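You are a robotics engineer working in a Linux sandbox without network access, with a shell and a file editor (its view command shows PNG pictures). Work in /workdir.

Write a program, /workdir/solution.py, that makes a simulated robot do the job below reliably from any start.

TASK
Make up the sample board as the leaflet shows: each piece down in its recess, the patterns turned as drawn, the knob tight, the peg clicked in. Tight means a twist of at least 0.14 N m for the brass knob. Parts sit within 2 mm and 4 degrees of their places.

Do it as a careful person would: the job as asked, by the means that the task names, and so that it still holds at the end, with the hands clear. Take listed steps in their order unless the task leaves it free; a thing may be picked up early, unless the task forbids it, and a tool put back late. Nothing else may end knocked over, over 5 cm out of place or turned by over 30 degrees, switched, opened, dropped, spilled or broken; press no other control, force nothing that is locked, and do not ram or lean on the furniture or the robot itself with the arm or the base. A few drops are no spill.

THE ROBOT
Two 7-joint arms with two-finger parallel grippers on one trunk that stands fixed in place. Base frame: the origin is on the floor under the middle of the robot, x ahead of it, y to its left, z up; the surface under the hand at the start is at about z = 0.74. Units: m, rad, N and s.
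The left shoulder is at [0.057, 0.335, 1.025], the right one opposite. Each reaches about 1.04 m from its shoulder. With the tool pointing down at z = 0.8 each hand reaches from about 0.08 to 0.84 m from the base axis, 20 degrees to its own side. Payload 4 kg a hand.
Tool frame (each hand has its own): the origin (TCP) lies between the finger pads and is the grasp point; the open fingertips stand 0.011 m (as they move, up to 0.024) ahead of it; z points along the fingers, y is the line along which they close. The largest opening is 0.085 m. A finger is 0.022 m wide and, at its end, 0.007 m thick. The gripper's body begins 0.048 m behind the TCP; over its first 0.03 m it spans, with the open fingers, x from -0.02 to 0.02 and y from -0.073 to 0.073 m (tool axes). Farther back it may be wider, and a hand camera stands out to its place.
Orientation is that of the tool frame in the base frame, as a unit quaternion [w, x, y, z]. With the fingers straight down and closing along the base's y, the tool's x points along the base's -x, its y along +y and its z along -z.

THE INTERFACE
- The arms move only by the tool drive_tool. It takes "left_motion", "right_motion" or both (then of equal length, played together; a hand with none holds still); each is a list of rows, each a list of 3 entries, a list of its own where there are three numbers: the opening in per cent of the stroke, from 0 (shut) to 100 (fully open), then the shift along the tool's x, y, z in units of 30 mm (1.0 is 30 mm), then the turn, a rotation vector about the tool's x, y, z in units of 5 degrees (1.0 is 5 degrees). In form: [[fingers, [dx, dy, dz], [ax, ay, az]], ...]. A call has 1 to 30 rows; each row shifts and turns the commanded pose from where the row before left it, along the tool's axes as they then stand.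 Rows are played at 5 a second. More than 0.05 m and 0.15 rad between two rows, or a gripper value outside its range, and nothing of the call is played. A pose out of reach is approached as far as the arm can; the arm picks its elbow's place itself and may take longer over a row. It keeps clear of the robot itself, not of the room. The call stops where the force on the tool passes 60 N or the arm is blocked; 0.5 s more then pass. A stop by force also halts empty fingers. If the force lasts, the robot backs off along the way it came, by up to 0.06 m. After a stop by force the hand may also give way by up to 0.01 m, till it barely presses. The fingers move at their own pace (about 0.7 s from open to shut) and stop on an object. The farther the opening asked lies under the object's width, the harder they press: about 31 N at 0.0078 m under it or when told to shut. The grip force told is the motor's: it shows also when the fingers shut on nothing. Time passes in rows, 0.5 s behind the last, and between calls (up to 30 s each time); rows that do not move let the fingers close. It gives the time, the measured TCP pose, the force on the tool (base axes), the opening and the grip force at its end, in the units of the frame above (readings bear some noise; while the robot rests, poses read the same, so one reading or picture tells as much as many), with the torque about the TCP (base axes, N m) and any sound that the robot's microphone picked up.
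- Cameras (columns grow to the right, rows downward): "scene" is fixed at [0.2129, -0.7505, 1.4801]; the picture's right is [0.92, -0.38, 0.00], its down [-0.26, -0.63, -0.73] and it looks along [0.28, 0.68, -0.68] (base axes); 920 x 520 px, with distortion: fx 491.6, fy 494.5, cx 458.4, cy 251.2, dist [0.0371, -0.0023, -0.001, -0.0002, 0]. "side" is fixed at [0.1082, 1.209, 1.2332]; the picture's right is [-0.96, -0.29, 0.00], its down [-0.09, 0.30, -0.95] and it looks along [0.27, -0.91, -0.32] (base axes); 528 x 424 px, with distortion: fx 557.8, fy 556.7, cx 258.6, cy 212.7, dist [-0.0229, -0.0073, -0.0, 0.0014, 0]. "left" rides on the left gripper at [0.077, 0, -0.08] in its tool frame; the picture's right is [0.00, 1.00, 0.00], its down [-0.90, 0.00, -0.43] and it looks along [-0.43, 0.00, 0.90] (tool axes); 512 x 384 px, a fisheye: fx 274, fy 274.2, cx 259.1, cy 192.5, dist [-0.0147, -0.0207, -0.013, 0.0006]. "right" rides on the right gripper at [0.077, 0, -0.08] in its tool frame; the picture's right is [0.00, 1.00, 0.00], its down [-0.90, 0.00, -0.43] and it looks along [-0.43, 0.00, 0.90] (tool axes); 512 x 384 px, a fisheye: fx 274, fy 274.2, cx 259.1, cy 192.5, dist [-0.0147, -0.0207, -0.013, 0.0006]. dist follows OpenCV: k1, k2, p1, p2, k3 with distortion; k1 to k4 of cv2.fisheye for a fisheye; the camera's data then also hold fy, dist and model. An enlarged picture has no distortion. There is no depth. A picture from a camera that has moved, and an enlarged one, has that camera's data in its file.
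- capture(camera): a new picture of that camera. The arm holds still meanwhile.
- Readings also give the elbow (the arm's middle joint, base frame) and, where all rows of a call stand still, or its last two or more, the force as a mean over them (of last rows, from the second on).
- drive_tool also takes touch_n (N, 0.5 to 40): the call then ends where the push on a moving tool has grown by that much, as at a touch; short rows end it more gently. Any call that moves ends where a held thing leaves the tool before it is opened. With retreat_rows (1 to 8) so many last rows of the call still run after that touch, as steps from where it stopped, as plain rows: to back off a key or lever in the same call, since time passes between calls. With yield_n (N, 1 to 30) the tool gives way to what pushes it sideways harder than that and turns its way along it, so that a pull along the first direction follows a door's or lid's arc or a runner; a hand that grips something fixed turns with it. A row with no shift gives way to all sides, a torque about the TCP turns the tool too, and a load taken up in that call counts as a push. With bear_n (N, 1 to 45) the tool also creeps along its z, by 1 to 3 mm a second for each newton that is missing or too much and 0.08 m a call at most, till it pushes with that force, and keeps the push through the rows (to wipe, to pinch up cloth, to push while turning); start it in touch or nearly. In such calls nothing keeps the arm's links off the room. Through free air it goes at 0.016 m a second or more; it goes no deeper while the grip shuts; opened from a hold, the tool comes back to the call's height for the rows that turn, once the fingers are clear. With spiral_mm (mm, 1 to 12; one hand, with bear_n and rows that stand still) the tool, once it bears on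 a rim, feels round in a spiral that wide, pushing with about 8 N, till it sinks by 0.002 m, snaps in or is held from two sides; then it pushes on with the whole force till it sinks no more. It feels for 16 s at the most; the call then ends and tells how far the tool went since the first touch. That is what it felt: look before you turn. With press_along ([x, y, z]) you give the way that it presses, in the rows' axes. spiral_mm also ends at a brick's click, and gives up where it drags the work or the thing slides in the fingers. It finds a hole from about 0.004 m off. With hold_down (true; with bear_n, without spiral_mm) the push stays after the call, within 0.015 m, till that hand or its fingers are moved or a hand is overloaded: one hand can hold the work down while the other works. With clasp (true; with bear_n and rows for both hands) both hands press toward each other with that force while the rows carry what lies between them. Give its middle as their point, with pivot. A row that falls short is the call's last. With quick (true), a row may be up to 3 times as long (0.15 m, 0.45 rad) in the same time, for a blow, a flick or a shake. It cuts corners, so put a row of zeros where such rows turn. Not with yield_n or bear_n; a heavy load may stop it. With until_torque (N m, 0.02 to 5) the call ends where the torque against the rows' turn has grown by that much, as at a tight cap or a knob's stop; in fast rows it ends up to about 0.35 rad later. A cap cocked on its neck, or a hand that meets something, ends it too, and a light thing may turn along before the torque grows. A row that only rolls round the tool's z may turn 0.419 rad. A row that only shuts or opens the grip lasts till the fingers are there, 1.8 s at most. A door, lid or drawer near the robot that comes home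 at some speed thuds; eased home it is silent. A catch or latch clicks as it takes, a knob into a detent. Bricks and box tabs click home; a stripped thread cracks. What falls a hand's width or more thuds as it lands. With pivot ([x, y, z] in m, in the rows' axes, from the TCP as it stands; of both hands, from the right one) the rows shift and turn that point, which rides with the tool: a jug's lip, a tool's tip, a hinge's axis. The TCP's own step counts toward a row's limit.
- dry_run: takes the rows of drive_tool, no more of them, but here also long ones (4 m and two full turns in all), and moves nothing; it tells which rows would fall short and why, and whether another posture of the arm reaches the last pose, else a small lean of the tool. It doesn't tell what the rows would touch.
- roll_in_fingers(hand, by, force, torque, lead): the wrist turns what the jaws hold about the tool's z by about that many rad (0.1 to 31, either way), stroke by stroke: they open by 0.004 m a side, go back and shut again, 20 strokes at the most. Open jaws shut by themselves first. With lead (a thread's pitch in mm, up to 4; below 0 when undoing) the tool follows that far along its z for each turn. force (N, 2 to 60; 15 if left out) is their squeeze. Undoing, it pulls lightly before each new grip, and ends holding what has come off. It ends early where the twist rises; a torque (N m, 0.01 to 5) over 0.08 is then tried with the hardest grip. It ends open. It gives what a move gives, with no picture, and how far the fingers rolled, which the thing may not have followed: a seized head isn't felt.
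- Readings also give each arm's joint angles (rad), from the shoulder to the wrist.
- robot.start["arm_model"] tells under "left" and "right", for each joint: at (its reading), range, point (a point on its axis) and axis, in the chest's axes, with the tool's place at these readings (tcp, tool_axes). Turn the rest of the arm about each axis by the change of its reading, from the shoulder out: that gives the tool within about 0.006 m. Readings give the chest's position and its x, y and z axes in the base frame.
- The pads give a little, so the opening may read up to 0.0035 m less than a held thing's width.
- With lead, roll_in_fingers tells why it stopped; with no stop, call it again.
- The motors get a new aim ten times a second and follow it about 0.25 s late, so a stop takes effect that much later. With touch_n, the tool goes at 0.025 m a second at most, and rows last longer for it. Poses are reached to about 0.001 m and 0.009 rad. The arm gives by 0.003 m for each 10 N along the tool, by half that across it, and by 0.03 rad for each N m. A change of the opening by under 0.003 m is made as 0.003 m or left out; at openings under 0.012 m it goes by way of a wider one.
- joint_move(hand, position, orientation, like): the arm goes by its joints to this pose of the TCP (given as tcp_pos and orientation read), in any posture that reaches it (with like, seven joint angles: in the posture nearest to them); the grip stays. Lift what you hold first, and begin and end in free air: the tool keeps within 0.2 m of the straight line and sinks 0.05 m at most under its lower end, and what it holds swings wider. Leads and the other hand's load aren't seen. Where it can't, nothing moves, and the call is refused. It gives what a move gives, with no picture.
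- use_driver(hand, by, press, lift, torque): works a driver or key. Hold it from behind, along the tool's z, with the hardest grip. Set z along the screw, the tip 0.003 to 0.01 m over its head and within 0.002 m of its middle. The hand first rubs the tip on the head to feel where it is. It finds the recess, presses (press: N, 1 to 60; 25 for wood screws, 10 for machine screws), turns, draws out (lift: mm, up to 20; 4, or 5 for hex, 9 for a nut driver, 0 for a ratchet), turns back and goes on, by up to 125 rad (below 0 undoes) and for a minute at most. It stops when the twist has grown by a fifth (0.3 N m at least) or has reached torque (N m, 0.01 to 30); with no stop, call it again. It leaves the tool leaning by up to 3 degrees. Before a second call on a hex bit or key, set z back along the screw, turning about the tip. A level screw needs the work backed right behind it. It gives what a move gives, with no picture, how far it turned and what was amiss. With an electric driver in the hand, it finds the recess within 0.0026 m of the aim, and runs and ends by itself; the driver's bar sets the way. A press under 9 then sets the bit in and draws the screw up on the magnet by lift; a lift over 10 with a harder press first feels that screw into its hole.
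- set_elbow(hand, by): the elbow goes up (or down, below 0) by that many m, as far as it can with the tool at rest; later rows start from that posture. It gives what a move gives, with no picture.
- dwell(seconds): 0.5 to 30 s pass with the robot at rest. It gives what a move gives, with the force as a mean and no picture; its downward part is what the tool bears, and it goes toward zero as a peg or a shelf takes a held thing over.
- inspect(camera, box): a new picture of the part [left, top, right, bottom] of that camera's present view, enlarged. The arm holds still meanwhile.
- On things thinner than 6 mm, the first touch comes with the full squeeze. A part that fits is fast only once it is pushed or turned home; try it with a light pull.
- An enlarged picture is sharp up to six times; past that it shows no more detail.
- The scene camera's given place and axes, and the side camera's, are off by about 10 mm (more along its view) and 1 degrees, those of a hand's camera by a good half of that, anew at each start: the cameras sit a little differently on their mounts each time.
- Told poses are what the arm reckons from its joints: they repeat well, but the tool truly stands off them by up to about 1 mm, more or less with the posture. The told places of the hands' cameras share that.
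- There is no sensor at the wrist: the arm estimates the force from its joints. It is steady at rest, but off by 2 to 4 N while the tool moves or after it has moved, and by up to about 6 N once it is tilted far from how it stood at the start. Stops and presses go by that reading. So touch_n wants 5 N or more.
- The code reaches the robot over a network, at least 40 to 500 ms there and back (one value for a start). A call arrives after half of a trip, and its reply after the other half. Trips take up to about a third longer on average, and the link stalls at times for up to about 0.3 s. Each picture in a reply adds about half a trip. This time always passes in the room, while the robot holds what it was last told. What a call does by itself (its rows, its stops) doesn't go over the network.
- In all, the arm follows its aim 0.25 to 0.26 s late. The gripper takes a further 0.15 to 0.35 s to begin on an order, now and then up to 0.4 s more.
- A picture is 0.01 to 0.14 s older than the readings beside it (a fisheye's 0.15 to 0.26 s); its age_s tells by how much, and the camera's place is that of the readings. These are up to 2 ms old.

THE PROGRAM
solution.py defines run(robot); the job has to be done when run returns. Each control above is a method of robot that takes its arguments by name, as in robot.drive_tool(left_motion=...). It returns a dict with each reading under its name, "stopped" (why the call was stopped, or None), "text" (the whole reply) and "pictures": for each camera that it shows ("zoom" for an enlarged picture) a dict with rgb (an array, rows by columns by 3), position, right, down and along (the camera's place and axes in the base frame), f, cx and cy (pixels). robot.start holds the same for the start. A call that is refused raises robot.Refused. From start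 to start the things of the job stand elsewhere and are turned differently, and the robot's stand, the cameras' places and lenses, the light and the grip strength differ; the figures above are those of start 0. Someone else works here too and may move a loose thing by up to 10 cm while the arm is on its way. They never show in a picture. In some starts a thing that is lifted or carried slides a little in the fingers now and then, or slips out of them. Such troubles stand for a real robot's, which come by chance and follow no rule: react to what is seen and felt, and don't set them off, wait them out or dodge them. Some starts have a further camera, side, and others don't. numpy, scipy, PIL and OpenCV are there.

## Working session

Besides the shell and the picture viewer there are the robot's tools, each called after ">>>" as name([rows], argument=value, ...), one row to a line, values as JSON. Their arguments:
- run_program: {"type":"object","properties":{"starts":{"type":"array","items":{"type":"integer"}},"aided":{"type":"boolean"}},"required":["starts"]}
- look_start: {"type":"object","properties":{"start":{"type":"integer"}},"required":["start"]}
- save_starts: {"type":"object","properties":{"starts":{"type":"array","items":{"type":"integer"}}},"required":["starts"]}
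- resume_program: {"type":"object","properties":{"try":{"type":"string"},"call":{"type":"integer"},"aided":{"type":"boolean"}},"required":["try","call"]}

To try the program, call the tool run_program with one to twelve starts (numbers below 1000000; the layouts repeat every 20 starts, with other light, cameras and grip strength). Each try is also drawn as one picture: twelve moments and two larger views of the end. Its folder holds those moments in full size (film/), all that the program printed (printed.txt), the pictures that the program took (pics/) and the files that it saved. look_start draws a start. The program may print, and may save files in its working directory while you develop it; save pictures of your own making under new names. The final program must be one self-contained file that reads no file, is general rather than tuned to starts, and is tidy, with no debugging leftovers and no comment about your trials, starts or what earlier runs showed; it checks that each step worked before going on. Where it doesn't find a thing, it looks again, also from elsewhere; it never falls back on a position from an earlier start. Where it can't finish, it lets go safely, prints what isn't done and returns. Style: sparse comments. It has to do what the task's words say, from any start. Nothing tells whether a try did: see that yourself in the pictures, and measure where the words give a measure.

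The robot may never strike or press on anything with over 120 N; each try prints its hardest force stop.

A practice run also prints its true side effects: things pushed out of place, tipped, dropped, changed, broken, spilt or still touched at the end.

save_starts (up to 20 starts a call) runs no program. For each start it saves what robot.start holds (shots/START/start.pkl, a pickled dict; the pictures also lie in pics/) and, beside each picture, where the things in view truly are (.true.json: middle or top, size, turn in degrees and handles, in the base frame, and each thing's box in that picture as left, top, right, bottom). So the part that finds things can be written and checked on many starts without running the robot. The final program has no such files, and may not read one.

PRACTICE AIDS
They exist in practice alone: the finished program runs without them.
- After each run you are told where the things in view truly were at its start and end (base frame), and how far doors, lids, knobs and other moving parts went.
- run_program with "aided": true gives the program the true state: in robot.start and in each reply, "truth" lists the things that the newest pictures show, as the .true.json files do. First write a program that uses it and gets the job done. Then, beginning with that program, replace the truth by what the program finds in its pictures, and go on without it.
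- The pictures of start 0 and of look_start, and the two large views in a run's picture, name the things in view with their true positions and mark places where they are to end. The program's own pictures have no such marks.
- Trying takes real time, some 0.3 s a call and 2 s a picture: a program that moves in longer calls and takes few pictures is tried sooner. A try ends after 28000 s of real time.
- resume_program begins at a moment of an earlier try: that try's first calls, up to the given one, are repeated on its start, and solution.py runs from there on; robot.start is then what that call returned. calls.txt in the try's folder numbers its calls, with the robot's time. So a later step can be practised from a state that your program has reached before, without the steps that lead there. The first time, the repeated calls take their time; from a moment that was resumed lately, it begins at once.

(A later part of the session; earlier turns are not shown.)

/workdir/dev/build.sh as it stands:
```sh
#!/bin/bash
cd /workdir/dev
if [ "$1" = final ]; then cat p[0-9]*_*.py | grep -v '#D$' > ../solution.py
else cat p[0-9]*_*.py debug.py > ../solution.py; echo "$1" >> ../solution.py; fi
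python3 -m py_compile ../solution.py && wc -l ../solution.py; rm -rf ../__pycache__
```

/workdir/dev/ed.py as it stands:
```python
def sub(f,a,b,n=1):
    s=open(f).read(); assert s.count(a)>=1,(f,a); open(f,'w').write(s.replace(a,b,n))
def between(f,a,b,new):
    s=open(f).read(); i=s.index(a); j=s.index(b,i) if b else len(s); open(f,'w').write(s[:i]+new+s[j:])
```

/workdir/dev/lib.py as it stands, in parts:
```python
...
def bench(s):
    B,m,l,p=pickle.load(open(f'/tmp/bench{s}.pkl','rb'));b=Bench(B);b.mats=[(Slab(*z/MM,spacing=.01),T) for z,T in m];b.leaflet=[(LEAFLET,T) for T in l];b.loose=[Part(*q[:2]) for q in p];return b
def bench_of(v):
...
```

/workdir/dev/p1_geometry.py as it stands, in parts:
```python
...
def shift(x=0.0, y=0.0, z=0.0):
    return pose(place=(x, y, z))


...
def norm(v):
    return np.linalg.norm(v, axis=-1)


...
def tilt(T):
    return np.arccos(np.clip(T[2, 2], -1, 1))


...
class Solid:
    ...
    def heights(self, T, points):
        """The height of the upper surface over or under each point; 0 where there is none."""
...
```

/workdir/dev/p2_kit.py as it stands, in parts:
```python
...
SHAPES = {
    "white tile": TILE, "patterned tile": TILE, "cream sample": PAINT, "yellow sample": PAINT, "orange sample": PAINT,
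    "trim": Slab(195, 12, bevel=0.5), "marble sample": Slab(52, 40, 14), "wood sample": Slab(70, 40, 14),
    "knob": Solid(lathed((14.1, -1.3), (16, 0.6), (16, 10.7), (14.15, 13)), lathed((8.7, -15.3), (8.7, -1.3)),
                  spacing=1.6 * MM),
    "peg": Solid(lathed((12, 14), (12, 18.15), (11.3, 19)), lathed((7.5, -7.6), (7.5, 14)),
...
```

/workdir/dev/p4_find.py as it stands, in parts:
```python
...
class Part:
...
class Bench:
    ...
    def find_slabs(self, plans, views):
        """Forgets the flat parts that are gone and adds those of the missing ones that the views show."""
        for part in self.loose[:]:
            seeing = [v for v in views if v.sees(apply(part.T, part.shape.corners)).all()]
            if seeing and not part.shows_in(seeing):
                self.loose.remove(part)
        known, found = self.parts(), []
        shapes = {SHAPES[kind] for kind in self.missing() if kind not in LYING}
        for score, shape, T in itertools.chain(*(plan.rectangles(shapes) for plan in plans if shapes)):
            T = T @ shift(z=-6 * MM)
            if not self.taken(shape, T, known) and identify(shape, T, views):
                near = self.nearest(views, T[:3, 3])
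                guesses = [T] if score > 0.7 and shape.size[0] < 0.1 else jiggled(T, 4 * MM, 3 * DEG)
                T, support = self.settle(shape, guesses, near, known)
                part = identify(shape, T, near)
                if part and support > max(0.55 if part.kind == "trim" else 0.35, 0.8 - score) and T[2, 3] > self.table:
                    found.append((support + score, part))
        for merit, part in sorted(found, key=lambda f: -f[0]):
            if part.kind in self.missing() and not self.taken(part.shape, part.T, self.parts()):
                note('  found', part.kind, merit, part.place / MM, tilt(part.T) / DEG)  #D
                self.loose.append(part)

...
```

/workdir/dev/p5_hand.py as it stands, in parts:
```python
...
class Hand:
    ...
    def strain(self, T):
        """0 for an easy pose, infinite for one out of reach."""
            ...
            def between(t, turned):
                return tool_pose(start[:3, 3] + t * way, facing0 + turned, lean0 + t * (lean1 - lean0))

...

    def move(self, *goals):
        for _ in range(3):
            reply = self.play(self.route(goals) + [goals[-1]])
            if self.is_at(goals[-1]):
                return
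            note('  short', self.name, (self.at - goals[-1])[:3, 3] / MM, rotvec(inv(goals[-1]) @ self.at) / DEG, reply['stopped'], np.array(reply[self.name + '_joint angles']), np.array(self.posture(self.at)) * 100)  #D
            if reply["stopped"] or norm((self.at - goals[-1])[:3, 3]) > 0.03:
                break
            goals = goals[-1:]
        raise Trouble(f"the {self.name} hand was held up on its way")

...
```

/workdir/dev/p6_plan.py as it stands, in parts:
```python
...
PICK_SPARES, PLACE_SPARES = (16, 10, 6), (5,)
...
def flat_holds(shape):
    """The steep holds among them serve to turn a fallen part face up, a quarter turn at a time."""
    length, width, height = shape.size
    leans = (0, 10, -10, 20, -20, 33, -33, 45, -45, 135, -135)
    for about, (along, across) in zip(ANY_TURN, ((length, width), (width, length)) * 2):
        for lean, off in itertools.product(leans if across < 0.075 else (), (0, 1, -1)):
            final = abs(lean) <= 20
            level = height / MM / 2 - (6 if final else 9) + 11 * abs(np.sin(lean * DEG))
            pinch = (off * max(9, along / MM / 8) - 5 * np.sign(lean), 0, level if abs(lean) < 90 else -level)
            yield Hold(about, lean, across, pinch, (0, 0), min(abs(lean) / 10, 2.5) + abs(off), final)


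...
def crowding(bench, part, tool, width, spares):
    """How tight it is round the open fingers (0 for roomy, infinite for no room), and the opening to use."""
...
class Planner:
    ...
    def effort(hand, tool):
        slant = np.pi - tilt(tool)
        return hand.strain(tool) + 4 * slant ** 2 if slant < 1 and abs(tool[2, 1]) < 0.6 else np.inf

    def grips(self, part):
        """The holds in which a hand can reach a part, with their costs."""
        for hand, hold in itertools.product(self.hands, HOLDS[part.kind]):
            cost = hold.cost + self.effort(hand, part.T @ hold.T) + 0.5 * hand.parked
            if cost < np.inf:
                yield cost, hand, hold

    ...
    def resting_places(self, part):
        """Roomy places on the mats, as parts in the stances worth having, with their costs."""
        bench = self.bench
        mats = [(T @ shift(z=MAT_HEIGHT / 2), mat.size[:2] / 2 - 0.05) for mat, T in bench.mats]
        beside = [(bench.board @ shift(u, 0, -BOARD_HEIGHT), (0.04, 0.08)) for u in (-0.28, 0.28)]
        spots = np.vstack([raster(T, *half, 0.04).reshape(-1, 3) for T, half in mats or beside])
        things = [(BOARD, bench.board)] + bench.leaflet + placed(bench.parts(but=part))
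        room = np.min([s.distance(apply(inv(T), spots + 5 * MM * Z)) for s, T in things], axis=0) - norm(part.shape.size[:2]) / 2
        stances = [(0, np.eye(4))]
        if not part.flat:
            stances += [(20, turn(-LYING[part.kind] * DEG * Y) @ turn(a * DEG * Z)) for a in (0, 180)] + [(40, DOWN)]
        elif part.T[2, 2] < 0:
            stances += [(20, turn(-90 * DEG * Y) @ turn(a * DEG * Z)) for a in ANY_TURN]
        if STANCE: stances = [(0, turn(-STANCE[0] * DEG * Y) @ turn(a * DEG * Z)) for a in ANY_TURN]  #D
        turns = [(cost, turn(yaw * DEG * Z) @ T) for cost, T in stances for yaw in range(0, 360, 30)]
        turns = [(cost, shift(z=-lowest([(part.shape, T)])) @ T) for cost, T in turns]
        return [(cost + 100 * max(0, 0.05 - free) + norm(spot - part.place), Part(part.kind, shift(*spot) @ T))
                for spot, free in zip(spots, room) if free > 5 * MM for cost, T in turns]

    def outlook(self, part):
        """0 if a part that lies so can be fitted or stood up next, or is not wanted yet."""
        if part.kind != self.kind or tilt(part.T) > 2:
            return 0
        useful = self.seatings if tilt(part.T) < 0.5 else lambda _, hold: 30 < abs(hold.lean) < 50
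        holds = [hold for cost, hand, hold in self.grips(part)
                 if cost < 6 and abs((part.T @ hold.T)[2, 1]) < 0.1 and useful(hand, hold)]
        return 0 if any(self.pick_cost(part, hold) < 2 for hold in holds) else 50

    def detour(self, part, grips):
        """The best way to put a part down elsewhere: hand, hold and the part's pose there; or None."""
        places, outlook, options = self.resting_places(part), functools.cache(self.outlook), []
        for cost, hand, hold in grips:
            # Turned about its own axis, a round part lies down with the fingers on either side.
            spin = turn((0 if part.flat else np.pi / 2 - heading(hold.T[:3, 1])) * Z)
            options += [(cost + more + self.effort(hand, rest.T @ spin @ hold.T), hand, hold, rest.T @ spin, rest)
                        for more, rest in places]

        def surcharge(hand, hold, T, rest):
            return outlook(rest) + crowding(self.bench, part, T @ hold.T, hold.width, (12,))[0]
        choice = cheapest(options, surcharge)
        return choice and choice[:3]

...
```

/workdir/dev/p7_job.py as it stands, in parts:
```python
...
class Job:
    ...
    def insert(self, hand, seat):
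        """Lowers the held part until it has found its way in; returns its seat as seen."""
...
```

>>> run_program(starts=[7,2], aided=true)

```text
start 7: the program ran to its end; ended at 721 s after 356 calls; force stops 0; side effects: none; picture: runs/015_start7/film.png
truly, at the start (base frame, m): sample board middle [0.538, -0.06, 0.755], turned -90.0 degrees; white tile middle [0.406, 0.344, 0.755], turned 99.0 degrees; white tile middle [0.384, -0.39, 0.755], turned -5.0 degrees; white tile middle [0.413, 0.126, 0.755], turned -78.0 degrees; white tile middle [0.429, -0.481, 0.755], turned -66.0 degrees; white tile middle [0.493, 0.253, 0.755], turned -90.0 degrees; white tile middle [0.51, -0.303, 0.755], turned 1.0 degrees; white tile middle [0.491, 0.364, 0.755], turned 73.0 degrees; white tile middle [0.55, -0.523, 0.751], turned 85.0 degrees; brass trim middle [0.643, 0.253, 0.755], turned -90.0 degrees; patterned tile middle [0.392, 0.231, 0.755], turned -107.0 degrees; patterned tile middle [0.418, -0.32, 0.755], turned -14.0 degrees; patterned tile middle [0.511, 0.123, 0.755], turned -83.0 degrees; patterned tile middle [0.521, -0.394, 0.755], turned -109.0 degrees; cream paint sample middle [0.68, -0.403, 0.754], turned -99.0 degrees; yellow paint sample middle [0.576, 0.199, 0.755], turned 0.0 degrees
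truly, at the end (base frame, m): sample board middle [0.538, -0.06, 0.755], turned -90.0 degrees; white tile middle [0.406, 0.344, 0.755], turned 99.0 degrees; white tile middle [0.49, -0.006, 0.76], turned 180.0 degrees; white tile middle [0.413, 0.126, 0.755], turned -78.0 degrees; white tile middle [0.49, 0.045, 0.76], turned 0.0 degrees; white tile middle [0.493, 0.253, 0.755], turned -90.0 degrees; white tile middle [0.51, -0.303, 0.755], turned 1.0 degrees; white tile middle [0.491, 0.364, 0.755], turned 73.0 degrees; white tile middle [0.55, -0.523, 0.751], turned 86.0 degrees; brass trim middle [0.643, 0.253, 0.755], turned -90.0 degrees; patterned tile middle [0.392, 0.231, 0.755], turned -107.0 degrees; patterned tile middle [0.418, -0.32, 0.755], turned -14.0 degrees; patterned tile middle [0.511, 0.123, 0.755], turned -83.0 degrees; patterned tile middle [0.548, -0.39, 0.755], turned 88.0 degrees; cream paint sample middle [0.642, 0.037, 0.76], turned -90.0 degrees; yellow paint sample middle [0.576, 0.199, 0.755], turned 0.0 degrees
Setback: the patterned tile is no longer where it was
Setback: the fingers did not get hold of the patterned tile
patterned tile False
Setback: the white tile needs another hold
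Setback: the right hand was held up on its way
Setback: the white tile cannot be taken hold of
white tile True
Setback: the cream sample is no longer where it was
cream sample True
orange sample True
marble sample True
Setback: the white tile is no longer where it was
white tile True
sim 720 cpu 79

start 2: the program ran to its end; ended at 625 s after 314 calls; force stops 0; side effects: none; picture: runs/015_start2/film.png
truly, at the start (base frame, m): sample board middle [0.467, 0.036, 0.755], turned -92.0 degrees; white tile middle [0.353, 0.451, 0.755], turned 104.0 degrees; white tile middle [0.419, -0.221, 0.755], turned -24.0 degrees; white tile middle [0.33, 0.283, 0.754], turned 125.0 degrees; white tile middle [0.339, -0.383, 0.755], turned 77.0 degrees; white tile middle [0.448, 0.393, 0.755], turned -99.0 degrees; white tile middle [0.501, -0.272, 0.755], turned -119.0 degrees; white tile middle [0.466, 0.48, 0.755], turned -178.0 degrees; white tile middle [0.449, -0.402, 0.755], turned 78.0 degrees; brass trim middle [0.628, 0.424, 0.755], turned -14.0 degrees; patterned tile middle [0.328, 0.375, 0.753], turned -154.0 degrees; patterned tile middle [0.336, -0.253, 0.755], turned 17.0 degrees; patterned tile middle [0.455, 0.262, 0.755], turned 83.0 degrees; patterned tile middle [0.433, -0.29, 0.755], turned -84.0 degrees; cream paint sample middle [0.488, -0.165, 0.755], turned -169.0 degrees; yellow paint sample middle [0.529, 0.278, 0.755], turned -91.0 degrees
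truly, at the end (base frame, m): sample board middle [0.467, 0.036, 0.755], turned -92.0 degrees; white tile middle [0.353, 0.451, 0.755], turned 104.0 degrees; white tile middle [0.421, 0.093, 0.76], turned -2.0 degrees; white tile middle [0.329, 0.283, 0.754], turned 125.0 degrees; white tile middle [0.339, -0.383, 0.755], turned 77.0 degrees; white tile middle [0.424, 0.143, 0.76], turned 88.0 degrees; white tile middle [0.501, -0.272, 0.755], turned -119.0 degrees; white tile middle [0.466, 0.48, 0.755], turned -178.0 degrees; white tile middle [0.449, -0.402, 0.755], turned 78.0 degrees; brass trim middle [0.628, 0.424, 0.755], turned -14.0 degrees; patterned tile middle [0.328, 0.375, 0.753], turned -154.0 degrees; patterned tile middle [0.336, -0.253, 0.755], turned 17.0 degrees; patterned tile middle [0.513, 0.139, 0.76], turned -2.0 degrees; patterned tile middle [0.429, -0.329, 0.771], turned 28.0 degrees; cream paint sample middle [0.573, 0.129, 0.76], turned -92.0 degrees; yellow paint sample middle [0.529, 0.278, 0.755], turned -91.0 degrees
Setback: the patterned tile cannot be taken hold of
patterned tile True
white tile True
Setback: the right hand was held up on its way
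cream sample True
orange sample True
Setback: the fingers did not get hold of the marble sample
Setback: the fingers did not get hold of the marble sample
Setback: the fingers did not get hold of the marble sample
marble sample False
Setback: the white tile needs another hold
white tile True
sim 625 cpu 67
```

```bash
cd /workdir/dev && for s in 7 2; do awk '$1>=108' ../runs/015_start$s/notes.txt | grep -v -E "leads|  board|  held|missing|seated|seek|touch|grip False [3-7]" | cut -c1-150 | sed 's/ tile//; s/ sample//'; echo; done
```

```text
  121   locate knob 0.85 [ 636.9 -223.9  754.9] 67.36 [-0.1 -0.4  0.3]
  121 PICK right patterned [ 520.6 -393.9  755.7] lean 45 2.50
  128  refind 0.97 [ 0.5  0.3 -1.2] 0.20 0.30
  134 SET DOWN patterned [ 485.6 -411.2  771.4] 90.00
  146 PICK right patterned [ 485.6 -411.2  771.4] lean -135 2.50
  154  refind 0.89 [0.2 0.5 0.6] 90.00 89.03
  159 SET DOWN patterned [ 485.6 -411.2  755. ] 180.00
  171 ---- now fill patterned
  193   locate patterned 0.88 [ 484.4 -410.3  754.5] 179.82 [-0.   0.2 -0.3]
  193 PICK right patterned [ 484.4 -410.3  754.5] lean -135 2.50
  199  refind 0.94 [ 0.4 -0.6 -0.1] 179.82 179.92
  204 SET DOWN patterned [ 525.6 -411.2  771.4] 90.00
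  218 PICK right patterned [ 525.6 -411.2  771.4] lean -45 2.50
  224  refind 0.89 [ 0.3  0.4 -0.7] 90.00 91.04
  229 SET DOWN patterned [ 485.6 -411.2  755. ] 0.00
  241 PICK right patterned [ 485.6 -411.2  755. ] lean 0 0.00
  244  refind 0.96 [ 0.1 -2.9  0.1] 0.00 0.01
  244 TROUBLE the patterned is no longer where it was
  252   found patterned 1.77 [ 485.6 -414.   755.5] 0.16
  252 PICK right patterned [ 485.6 -414.   755.5] lean 0 0.00
  257  refind 0.94 [ 0.2 -0.3 -0.5] 0.16 0.12
  265 TROUBLE the fingers did not get hold of the patterned
  265 PICK right white [ 509.4 -302.9  755.9] lean -45 2.50
  269   short right [ 0.3  0.4 15.1] [-0.1  1.1 -0.2] None [-0.   1.3 -0.2  0.5  0.1  2.1 -0.1] [ 71.2 207.7  -3.7   2.6]
  271  refind 0.92 [ 0.4 -0.2 -1.3] 0.38 0.86
  271 TROUBLE the white needs another hold
  271 ---- now fill white
  274   short right [ -11.    30.5 -147.4] [ -0.5 -44.1  -1. ] None [ 0.   1.3 -0.   0.5  0.   2.  -0. ] [ 71.3 206.9  -3.6   2.4]
  274 TROUBLE the right hand was held up on its way
  274 TROUBLE the white cannot be taken hold of
  285   found patterned 1.79 [ 547.1 -389.8  755.3] 0.38
  285   found white 1.78 [ 428.6 -481.   755.3] 0.32
  285   found white 1.16 [ 509.5 -303.8  755.1] 0.15
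  285 PICK right white [ 428.6 -481.   755.3] lean 0 0.00
  289  refind 0.93 [ 0.3 -0.4 -0.1] 0.32 0.14
  309 PICK right cream [ 680.  -403.3  755.3] lean 45 2.50
  314  refind 0.88 [-0.5 -0.3 -1.4] 23.51 17.12
  314 TROUBLE the cream is no longer where it was
  314 ---- now fill cream
  326   found cream 1.56 [ 680.4 -403.   753.3] 17.76
  326 PICK right cream [ 680.4 -403.   753.3] lean 10 1.00
  330  refind 0.83 [-0.2 -0.5  1.3] 17.76 21.73
  356 PICK right orange [568.  392.8 753.1] lean -45 3.50
  363  refind 0.87 [1.2 0.9 0.2] 15.18 14.82
  370 SET DOWN orange [566.9 331.4 768.9] 90.00
  382 ---- now fill orange
  388   short right [-5.   0.4 -1.1] [ 0.3 -0.1 -0. ] None [-0.9  0.2 -0.3  1.8  0.1  1.2  0.9] [ 46.4 116.5  92.9   0.2]
  413   locate orange 0.88 [566.3 332.2 768.7] 90.23 [-0.2 -0.4  0.4]
  413 PICK left orange [566.3 332.2 768.7] lean -45 2.50
  420  refind 0.95 [ 0.2  0.1 -0.5] 90.23 90.76
  425 SET DOWN orange [566.9 331.4 755. ] 0.00
  437 PICK left orange [566.9 331.4 755. ] lean 10 1.00
  441  refind 0.97 [0.1 0.  0.4] 0.00 0.19
  470 PICK right marble [ 576.7 -282.   756.1] lean 45 2.50
  475  refind 0.86 [ 0.2  0.3 -0.7] 0.45 0.60
  480 SET DOWN marble [ 605.6 -291.2  774.9] 90.00
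  492 ---- now fill marble
  520   locate marble 0.58 [ 606.4 -291.6  775.1] 89.82 [ 0.1 -0.1  1. ]
  520 PICK right marble [ 606.4 -291.6  775.1] lean -45 2.50
  527  refind 0.52 [-0.3  0.2 -0.2] 89.82 90.57
  532 SET DOWN marble [ 605.6 -291.2  756. ] 0.00
  544 PICK right marble [ 605.6 -291.2  756. ] lean 0 0.00
  548  refind 0.86 [ 1.5 -2.6  0.2] 0.00 0.11
  562 PICK right white [ 383.6 -389.8  755.5] lean -45 2.50
  567  refind 0.89 [ 0.3 -0.  -0.7] 0.13 0.67
  573 SET DOWN white [ 445.6 -451.2  771.4] 90.00
  585 PICK right white [ 445.6 -451.2  771.4] lean 135 2.50
  592  refind 0.86 [ 0.1 -0.7 -0.5] 90.00 89.13
  597 SET DOWN white [ 445.6 -451.2  755. ] 180.00
  610 ---- now fill white
  620   found white 1.03 [ 505.1 -312.7  767. ] 0.29
  620 PICK right white [ 505.1 -312.7  767. ] lean 0 0.00
  628  refind 0.26 [  4.7   2.4 -10.8] 0.29 6.49
  628 TROUBLE the white is no longer where it was
  651   locate white 0.88 [ 447.7 -454.2  754.5] 179.63 [0.1 0.1 0.1]
  651 PICK right white [ 447.7 -454.2  754.5] lean -135 2.50
  659  refind 0.95 [ 1.1  0.6 -0.1] 179.63 179.80
  665 SET DOWN white [ 445.6 -411.2  771.4] 90.00
  677 PICK right white [ 445.6 -411.2  771.4] lean -45 2.50
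  683  refind 0.86 [ 0.3 -0.5 -0.6] 90.00 91.01
  688 SET DOWN white [ 445.6 -451.2  755. ] 0.00
  700 PICK right white [ 445.6 -451.2  755. ] lean 0 0.00
  704  refind 0.93 [ 1.3 -2.4 -0. ] 0.00 0.06

  116   locate knob 0.84 [ 603.1 -292.   765. ] 0.35 [-0.1 -0.2  1. ]
  116 PICK right patterned [ 432.4 -289.8  756.8] lean 45 2.50
  121  refind 0.97 [ 0.8 -1.2 -1.6] 0.20 0.16
  127 SET DOWN patterned [ 429.3 -328.6  772.1] 90.00
  139 PICK right patterned [ 429.3 -328.6  772.1] lean 135 2.50
  145  refind 0.83 [-0.1 -0.3 -0.5] 90.00 89.03
  150 SET DOWN patterned [ 429.3 -328.6  755.7] 180.00
  162 ---- now fill patterned
  187   locate patterned 0.87 [ 428.7 -328.1  754.4] 179.65 [ 0.1  0.1 -0.9]
  187 PICK right patterned [ 428.7 -328.1  754.4] lean -135 2.50
  192  refind 0.95 [ 0.5 -0.4  0.2] 179.65 179.75
  198 SET DOWN patterned [ 429.3 -328.6  772.1] 90.00
  210 TROUBLE the patterned cannot be taken hold of
  224   found patterned 1.72 [454.9 263.1 755.6] 0.36
  224 PICK left patterned [454.9 263.1 755.6] lean 0 0.00
  228  refind 0.91 [ 0.2 -0.1  0.1] 0.36 0.07
  243 PICK left white [447.9 393.2 757.1] lean 45 2.50
  249  refind 0.96 [-0.6  0.6 -2. ] 0.96 0.34
  255 SET DOWN white [443.3 325.2 772.1] 90.00
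  267 ---- now fill white
  291   locate white 0.78 [443.5 324.4 771.1] 90.48 [ 0.1 -0.3  0.3]
  291 PICK left white [443.5 324.4 771.1] lean 45 2.50
  298  refind 0.79 [-1.9  0.9  1. ] 90.48 90.60
  304 SET DOWN white [443.3 325.2 755.7] 0.00
  315 PICK left white [443.3 325.2 755.7] lean 0 0.00
  320  refind 0.92 [0.1 0.9 0.3] 0.00 0.02
  338 PICK right cream [ 487.4 -165.2  756.4] lean -45 2.50
  342   short right [-5.1 -5.6 15. ] [0.1 1.  0.3] None [ 0.3  1.3 -0.1  0.5 -0.   2.1 -0.2] [ 71.1 206.5 -12.9   9.3]
  343   short right [-4.5 -4.5  9.6] [0.1 1.  0.3] None [ 0.3  1.3 -0.1  0.5 -0.   2.  -0.2] [ 71.1 206.2 -13.    9.4]
  344   short right [-4.1 -3.5  7.7] [0.1 1.  0.3] None [ 0.3  1.3 -0.1  0.5 -0.   2.  -0.2] [ 71.2 206.3 -13.2   9.5]
  344 TROUBLE the right hand was held up on its way
  344 ---- now fill cream
  355   found cream 1.72 [ 487.9 -165.4  756.1] 0.09
  355 PICK right cream [ 487.9 -165.4  756.1] lean 0 0.00
  362  refind 0.91 [ 0.1  0.3 -0.6] 0.09 0.08
  389 PICK left orange [550.6 505.3 753.5] lean 45 2.50
  395  refind 0.91 [ 0.  -1.5  0.4] 19.01 19.09
  401 SET DOWN orange [443.3 325.2 769.6] 90.00
  413 ---- now fill orange
  440   locate orange 0.84 [441.8 325.  769. ] 90.30 [-0.1 -0.4  0.7]
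  440 PICK left orange [441.8 325.  769. ] lean -45 2.50
  444  refind 0.93 [0.7 0.5 0.1] 90.30 90.55
  450 SET DOWN orange [443.3 325.2 755.7] 0.00
  462 PICK left orange [443.3 325.2 755.7] lean 0 0.00
  467  refind 0.96 [-1.4  0.6  0.4] 0.00 0.19
  488 PICK right marble [ 638.1 -377.9  753.2] lean -45 2.50
  494  refind 0.71 [-0.   0.7  0.3] 14.57 13.36
  499 SET DOWN marble [ 536.1 -196.7  775.6] 90.00
  511 ---- now fill marble
  521   found marble 0.96 [ 503.1 -269.8  769.2] 0.24
  521 PICK right marble [ 503.1 -269.8  769.2] lean 0 0.00
  527  refind 0.53 [ 0.3 -3.7  0.7] 0.24 0.44
  535 TROUBLE the fingers did not get hold of the marble
  546   found marble 0.92 [ 340.5 -386.3  769. ] 0.59
  546 PICK right marble [ 340.5 -386.3  769. ] lean 0 0.00
  552  refind 0.55 [-1.   3.8  0.8] 0.59 0.38
  560 TROUBLE the fingers did not get hold of the marble
  569   found marble 0.98 [ 420.5 -220.3  769.6] 0.25
  569 PICK right marble [ 420.5 -220.3  769.6] lean 0 0.00
  575  refind 0.58 [8.2 1.1 0.5] 0.25 0.78
  583 TROUBLE the fingers did not get hold of the marble
  583 PICK right white [ 418.2 -221.   756.5] lean -45 2.50
  587  refind 0.91 [ 0.7  0.2 -1.6] 0.21 0.68
  587 TROUBLE the white needs another hold
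  587 ---- now fill white
  598   found white 1.78 [ 418.8 -221.   755.8] 0.25
  598   found marble 0.92 [ 341.7 -380.9  769.1] 0.40
  604 PICK left white [ 418.8 -221.   755.8] lean 0 0.00
  610  refind 0.93 [1.5 0.1 0.3] 0.25 0.10
```

```bash
cd /workdir/dev && awk '$1>=257 && $1<=282' ../runs/015_start7/texts.txt | cut -c1-260;  awk '$1>=257 && $1<=266' ../runs/015_start7/notes.txt | cut -c1-160; cat ../runs/01[3-5]_*/texts.txt | cut -c7-60 | sed 's/[0-9.]\+/N/g' | sort | uniq -c | sort -rn | head -20
```

```text
  269 right hand out of reach, approached as far as the arm can: row 15 (row 15: joint 6 at its end (1 is at the shoulder); short by 0.008 m and 0.017 rad)
  274 right hand out of reach, approached as far as the arm can: row 1 (row 1: joint 6 at its end (1 is at the shoulder); short by 0.006 m and 0.0 rad)
  257  refind 0.94 [ 0.2 -0.3 -0.5] 0.16 0.12
  262  grip False 35.90 [-0.8  0.1 -0.1] [ 0.2 -0.1 -0.2] 0.00
  265 TROUBLE the fingers did not get hold of the patterned tile
  265 PICK right white tile [ 509.4 -302.9  755.9] lean -45 2.50
    207 TOUCH
     10 fingers rolled: N / strokes: N
      9 stopped in row N (right hand): the held thing left the
      5 right hand out of reach, approached as far as the arm 
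      5 heard: snap
      5 fingers rolled: N / strokes: N / stopped: the twi
      3 stopped in row N (right hand): the held thing left th
      2 the right tool went since the first touch: [N, -N
      2 stopped in row N (left hand): the held thing left the 
      2 stopped in row N (left hand): the held thing left the
      1 the right tool went since the first touch: [N, N
      1 left hand out of reach, approached as far as the arm c
```

```bash
cd /workdir/dev && cat > /tmp/e.py <<'E'
import sys;sys.path.insert(0,'/workdir/dev')
from ed import *
f='p4_find.py'
sub(f,'''                if part and support > max(0.55 if part.kind == "trim" else 0.35, 0.8 - score) and T[2, 3] > self.table:
''','''                stacked = any(p.shape.heights(p.T, T[None, :3, 3])[0] for p in known)
                least = 0.66 if stacked else 0.55 if shape is SHAPES["trim"] else max(0.35, 0.8 - score)
                if part and support > least and T[2, 3] > self.table:
''')
f='p5_hand.py'
sub(f,'''            if reply["stopped"] or norm((self.at - goals[-1])[:3, 3]) > 0.03:
                break
            goals = goals[-1:]
''','''            if reply["stopped"]:
                break
            beyond_nearest = np.argmin([norm((T - self.at)[:3, 3]).round(3) for T in goals[::-1]])
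            goals = goals[-max(beyond_nearest, 1):]
''')
sub(f,'''    def move(self, *goals):
''','''    def move(self, *goals):
        """Goes through the goals to the last, leaving out one on the way if it is out of reach."""
''')
f='p6_plan.py'
sub(f,"45, -45, 135, -135)","45, -45, 90, -90, 135, -135)")
sub(f,"level if abs(lean) < 90 else -level","level * np.sign(90 - abs(lean))")
sub(f,"elif part.T[2, 2] < 0:","elif not part.face_up:")
sub(f,'''        return hand.strain(tool) + 4 * slant ** 2 if slant < 1 and abs(tool[2, 1]) < 0.6 else np.inf
''','''        if slant > 1 or abs(tool[2, 1]) > 0.6:
            return np.inf
        return hand.strain(tool) + 4 * slant ** 2 + (slant > 0.5 and min(hand.strain(shift(z=0.05) @ tool) / 2, 8))
''')
between(f,"    def outlook","    def detour",'''    def outlook(self, part, rest):
        """0 if the part can be fitted or righted next once it rests so, or is not wanted yet."""
        if part.kind != self.kind or tilt(rest.T) > 2:
            return 0
        useful = self.seatings if tilt(rest.T) < 0.5 else lambda _, hold: 30 < abs(hold.lean) < 50
        holds = {hold for cost, hand, hold in self.grips(rest)
                 if cost < 6.5 and abs((rest.T @ hold.T)[2, 1]) < 0.1 and useful(hand, hold)}
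        return 0 if any(crowding(self.bench, part, rest.T @ h.T, h.width, PICK_SPARES)[0] < 2 for h in holds) else 50

''')
sub(f,"return outlook(rest) +","return outlook(part, rest) +")
sub('lib.py',"b.loose=[Part(*q[:2]) for q in p];return b","b.loose=[Part({k.split()[0]:k for k in SHAPES}[q[0]],q[1]) for q in p];return b")
E
python3 /tmp/e.py; export OMP_NUM_THREADS=1 OPENBLAS_NUM_THREADS=1; (python3 t30.py 0 1 2 3 4 5 6 7 8 9 > /tmp/o1 &  python3 t30.py 10 11 12 13 14 15 16 17 18 19 > /tmp/o2; wait); cat /tmp/o1 /tmp/o2 | sed 's/ tile//g; s/ sample//g' | cut -c1-330
```

```text
0 6s white:l l-20 c0.0 s1.1; [knob/knob r l-135 c0.0 t178>90 1s]; [knob/knob r l-45 c0.0 t90>0 1s]
1 5s yellow:l l0 c0.0 s1.2
2 4s white:l l-20 c0.0 s1.0; patterned:r l0 c0.0 s1.2; patterned:r l-10 c0.0 s4.7
3 7s orange:l l-20 c0.0 s0.1; [knob/knob r l-135 c0.0 t178>90 1s]; [knob/knob r l-45 c0.0 t90>0 1s]; [peg/peg l l0 c0.0 t1>0 2s]; peg:r l-15 c0.0 s0.9
4 6s patterned:l l0 c0.0 s1.3; [peg/peg r l-40 c0.0 t52>0 2s]
5 4s white:l l-20 c0.0 s0.9; patterned:l l0 c0.0 s2.9; peg:l l-15 c0.0 s0.1
6 4s white:r l0 c0.0 s1.2; white:l l-20 c0.0 s0.2
7 5s [knob/knob r l-85 c1.2 t78>90 0s]; [knob/knob r l-45 c0.0 t90>0 1s]; peg:l l-15 c0.0 s0.4
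8 5s [knob/knob r l35 c0.0 t62>0 1s]
9 5s patterned:r l-10 c3.3 s0.0; peg:l l-15 c0.0 s0.5
10 4s patterned:l l0 c0.0 s4.2; peg:l l-15 c0.0 s0.0
11 5s wood:r l20 c0.0 s0.1; [peg/peg l l82 c0.0 t78>82 0s]; [peg/peg r l40 c0.0 t82>0 1s]; peg:l l-15 c0.0 s1.2
12 4s patterned:r l0 c0.0 s1.8; patterned:r l-20 c0.0 s0.8; peg:l l-15 c0.0 s0.1
13 5s white:r l-10 c0.0 s1.4; peg:l l-15 c0.0 s0.1
14 5s white:l l-20 c0.0 s0.5
15 4s patterned:l l0 c0.0 s2.5; peg:l l-15 c0.0 s0.1
16 4s [orange/orange l l33 c0.0 t20>0 0s]; marble:r l-20 c0.0 s0.8; peg:l l-15 c0.0 s0.2
17 6s patterned:r l10 c0.0 s2.6; [knob/knob r l135 c0.0 t178>90 0s]; [knob/knob r l-45 c0.0 t90>0 1s]
18 6s [knob/knob r l-135 c0.0 t179>90 1s]; [knob/knob r l-45 c0.0 t90>0 1s]
19 5s white:l l-10 c0.0 s1.3; cream:r l-20 c0.0 s0.7; [peg/peg r l-50 c0.0 t82>0 1s]
```

```bash
cd /workdir/dev && ./build.sh ""
```

```text
1759 ../solution.py
```

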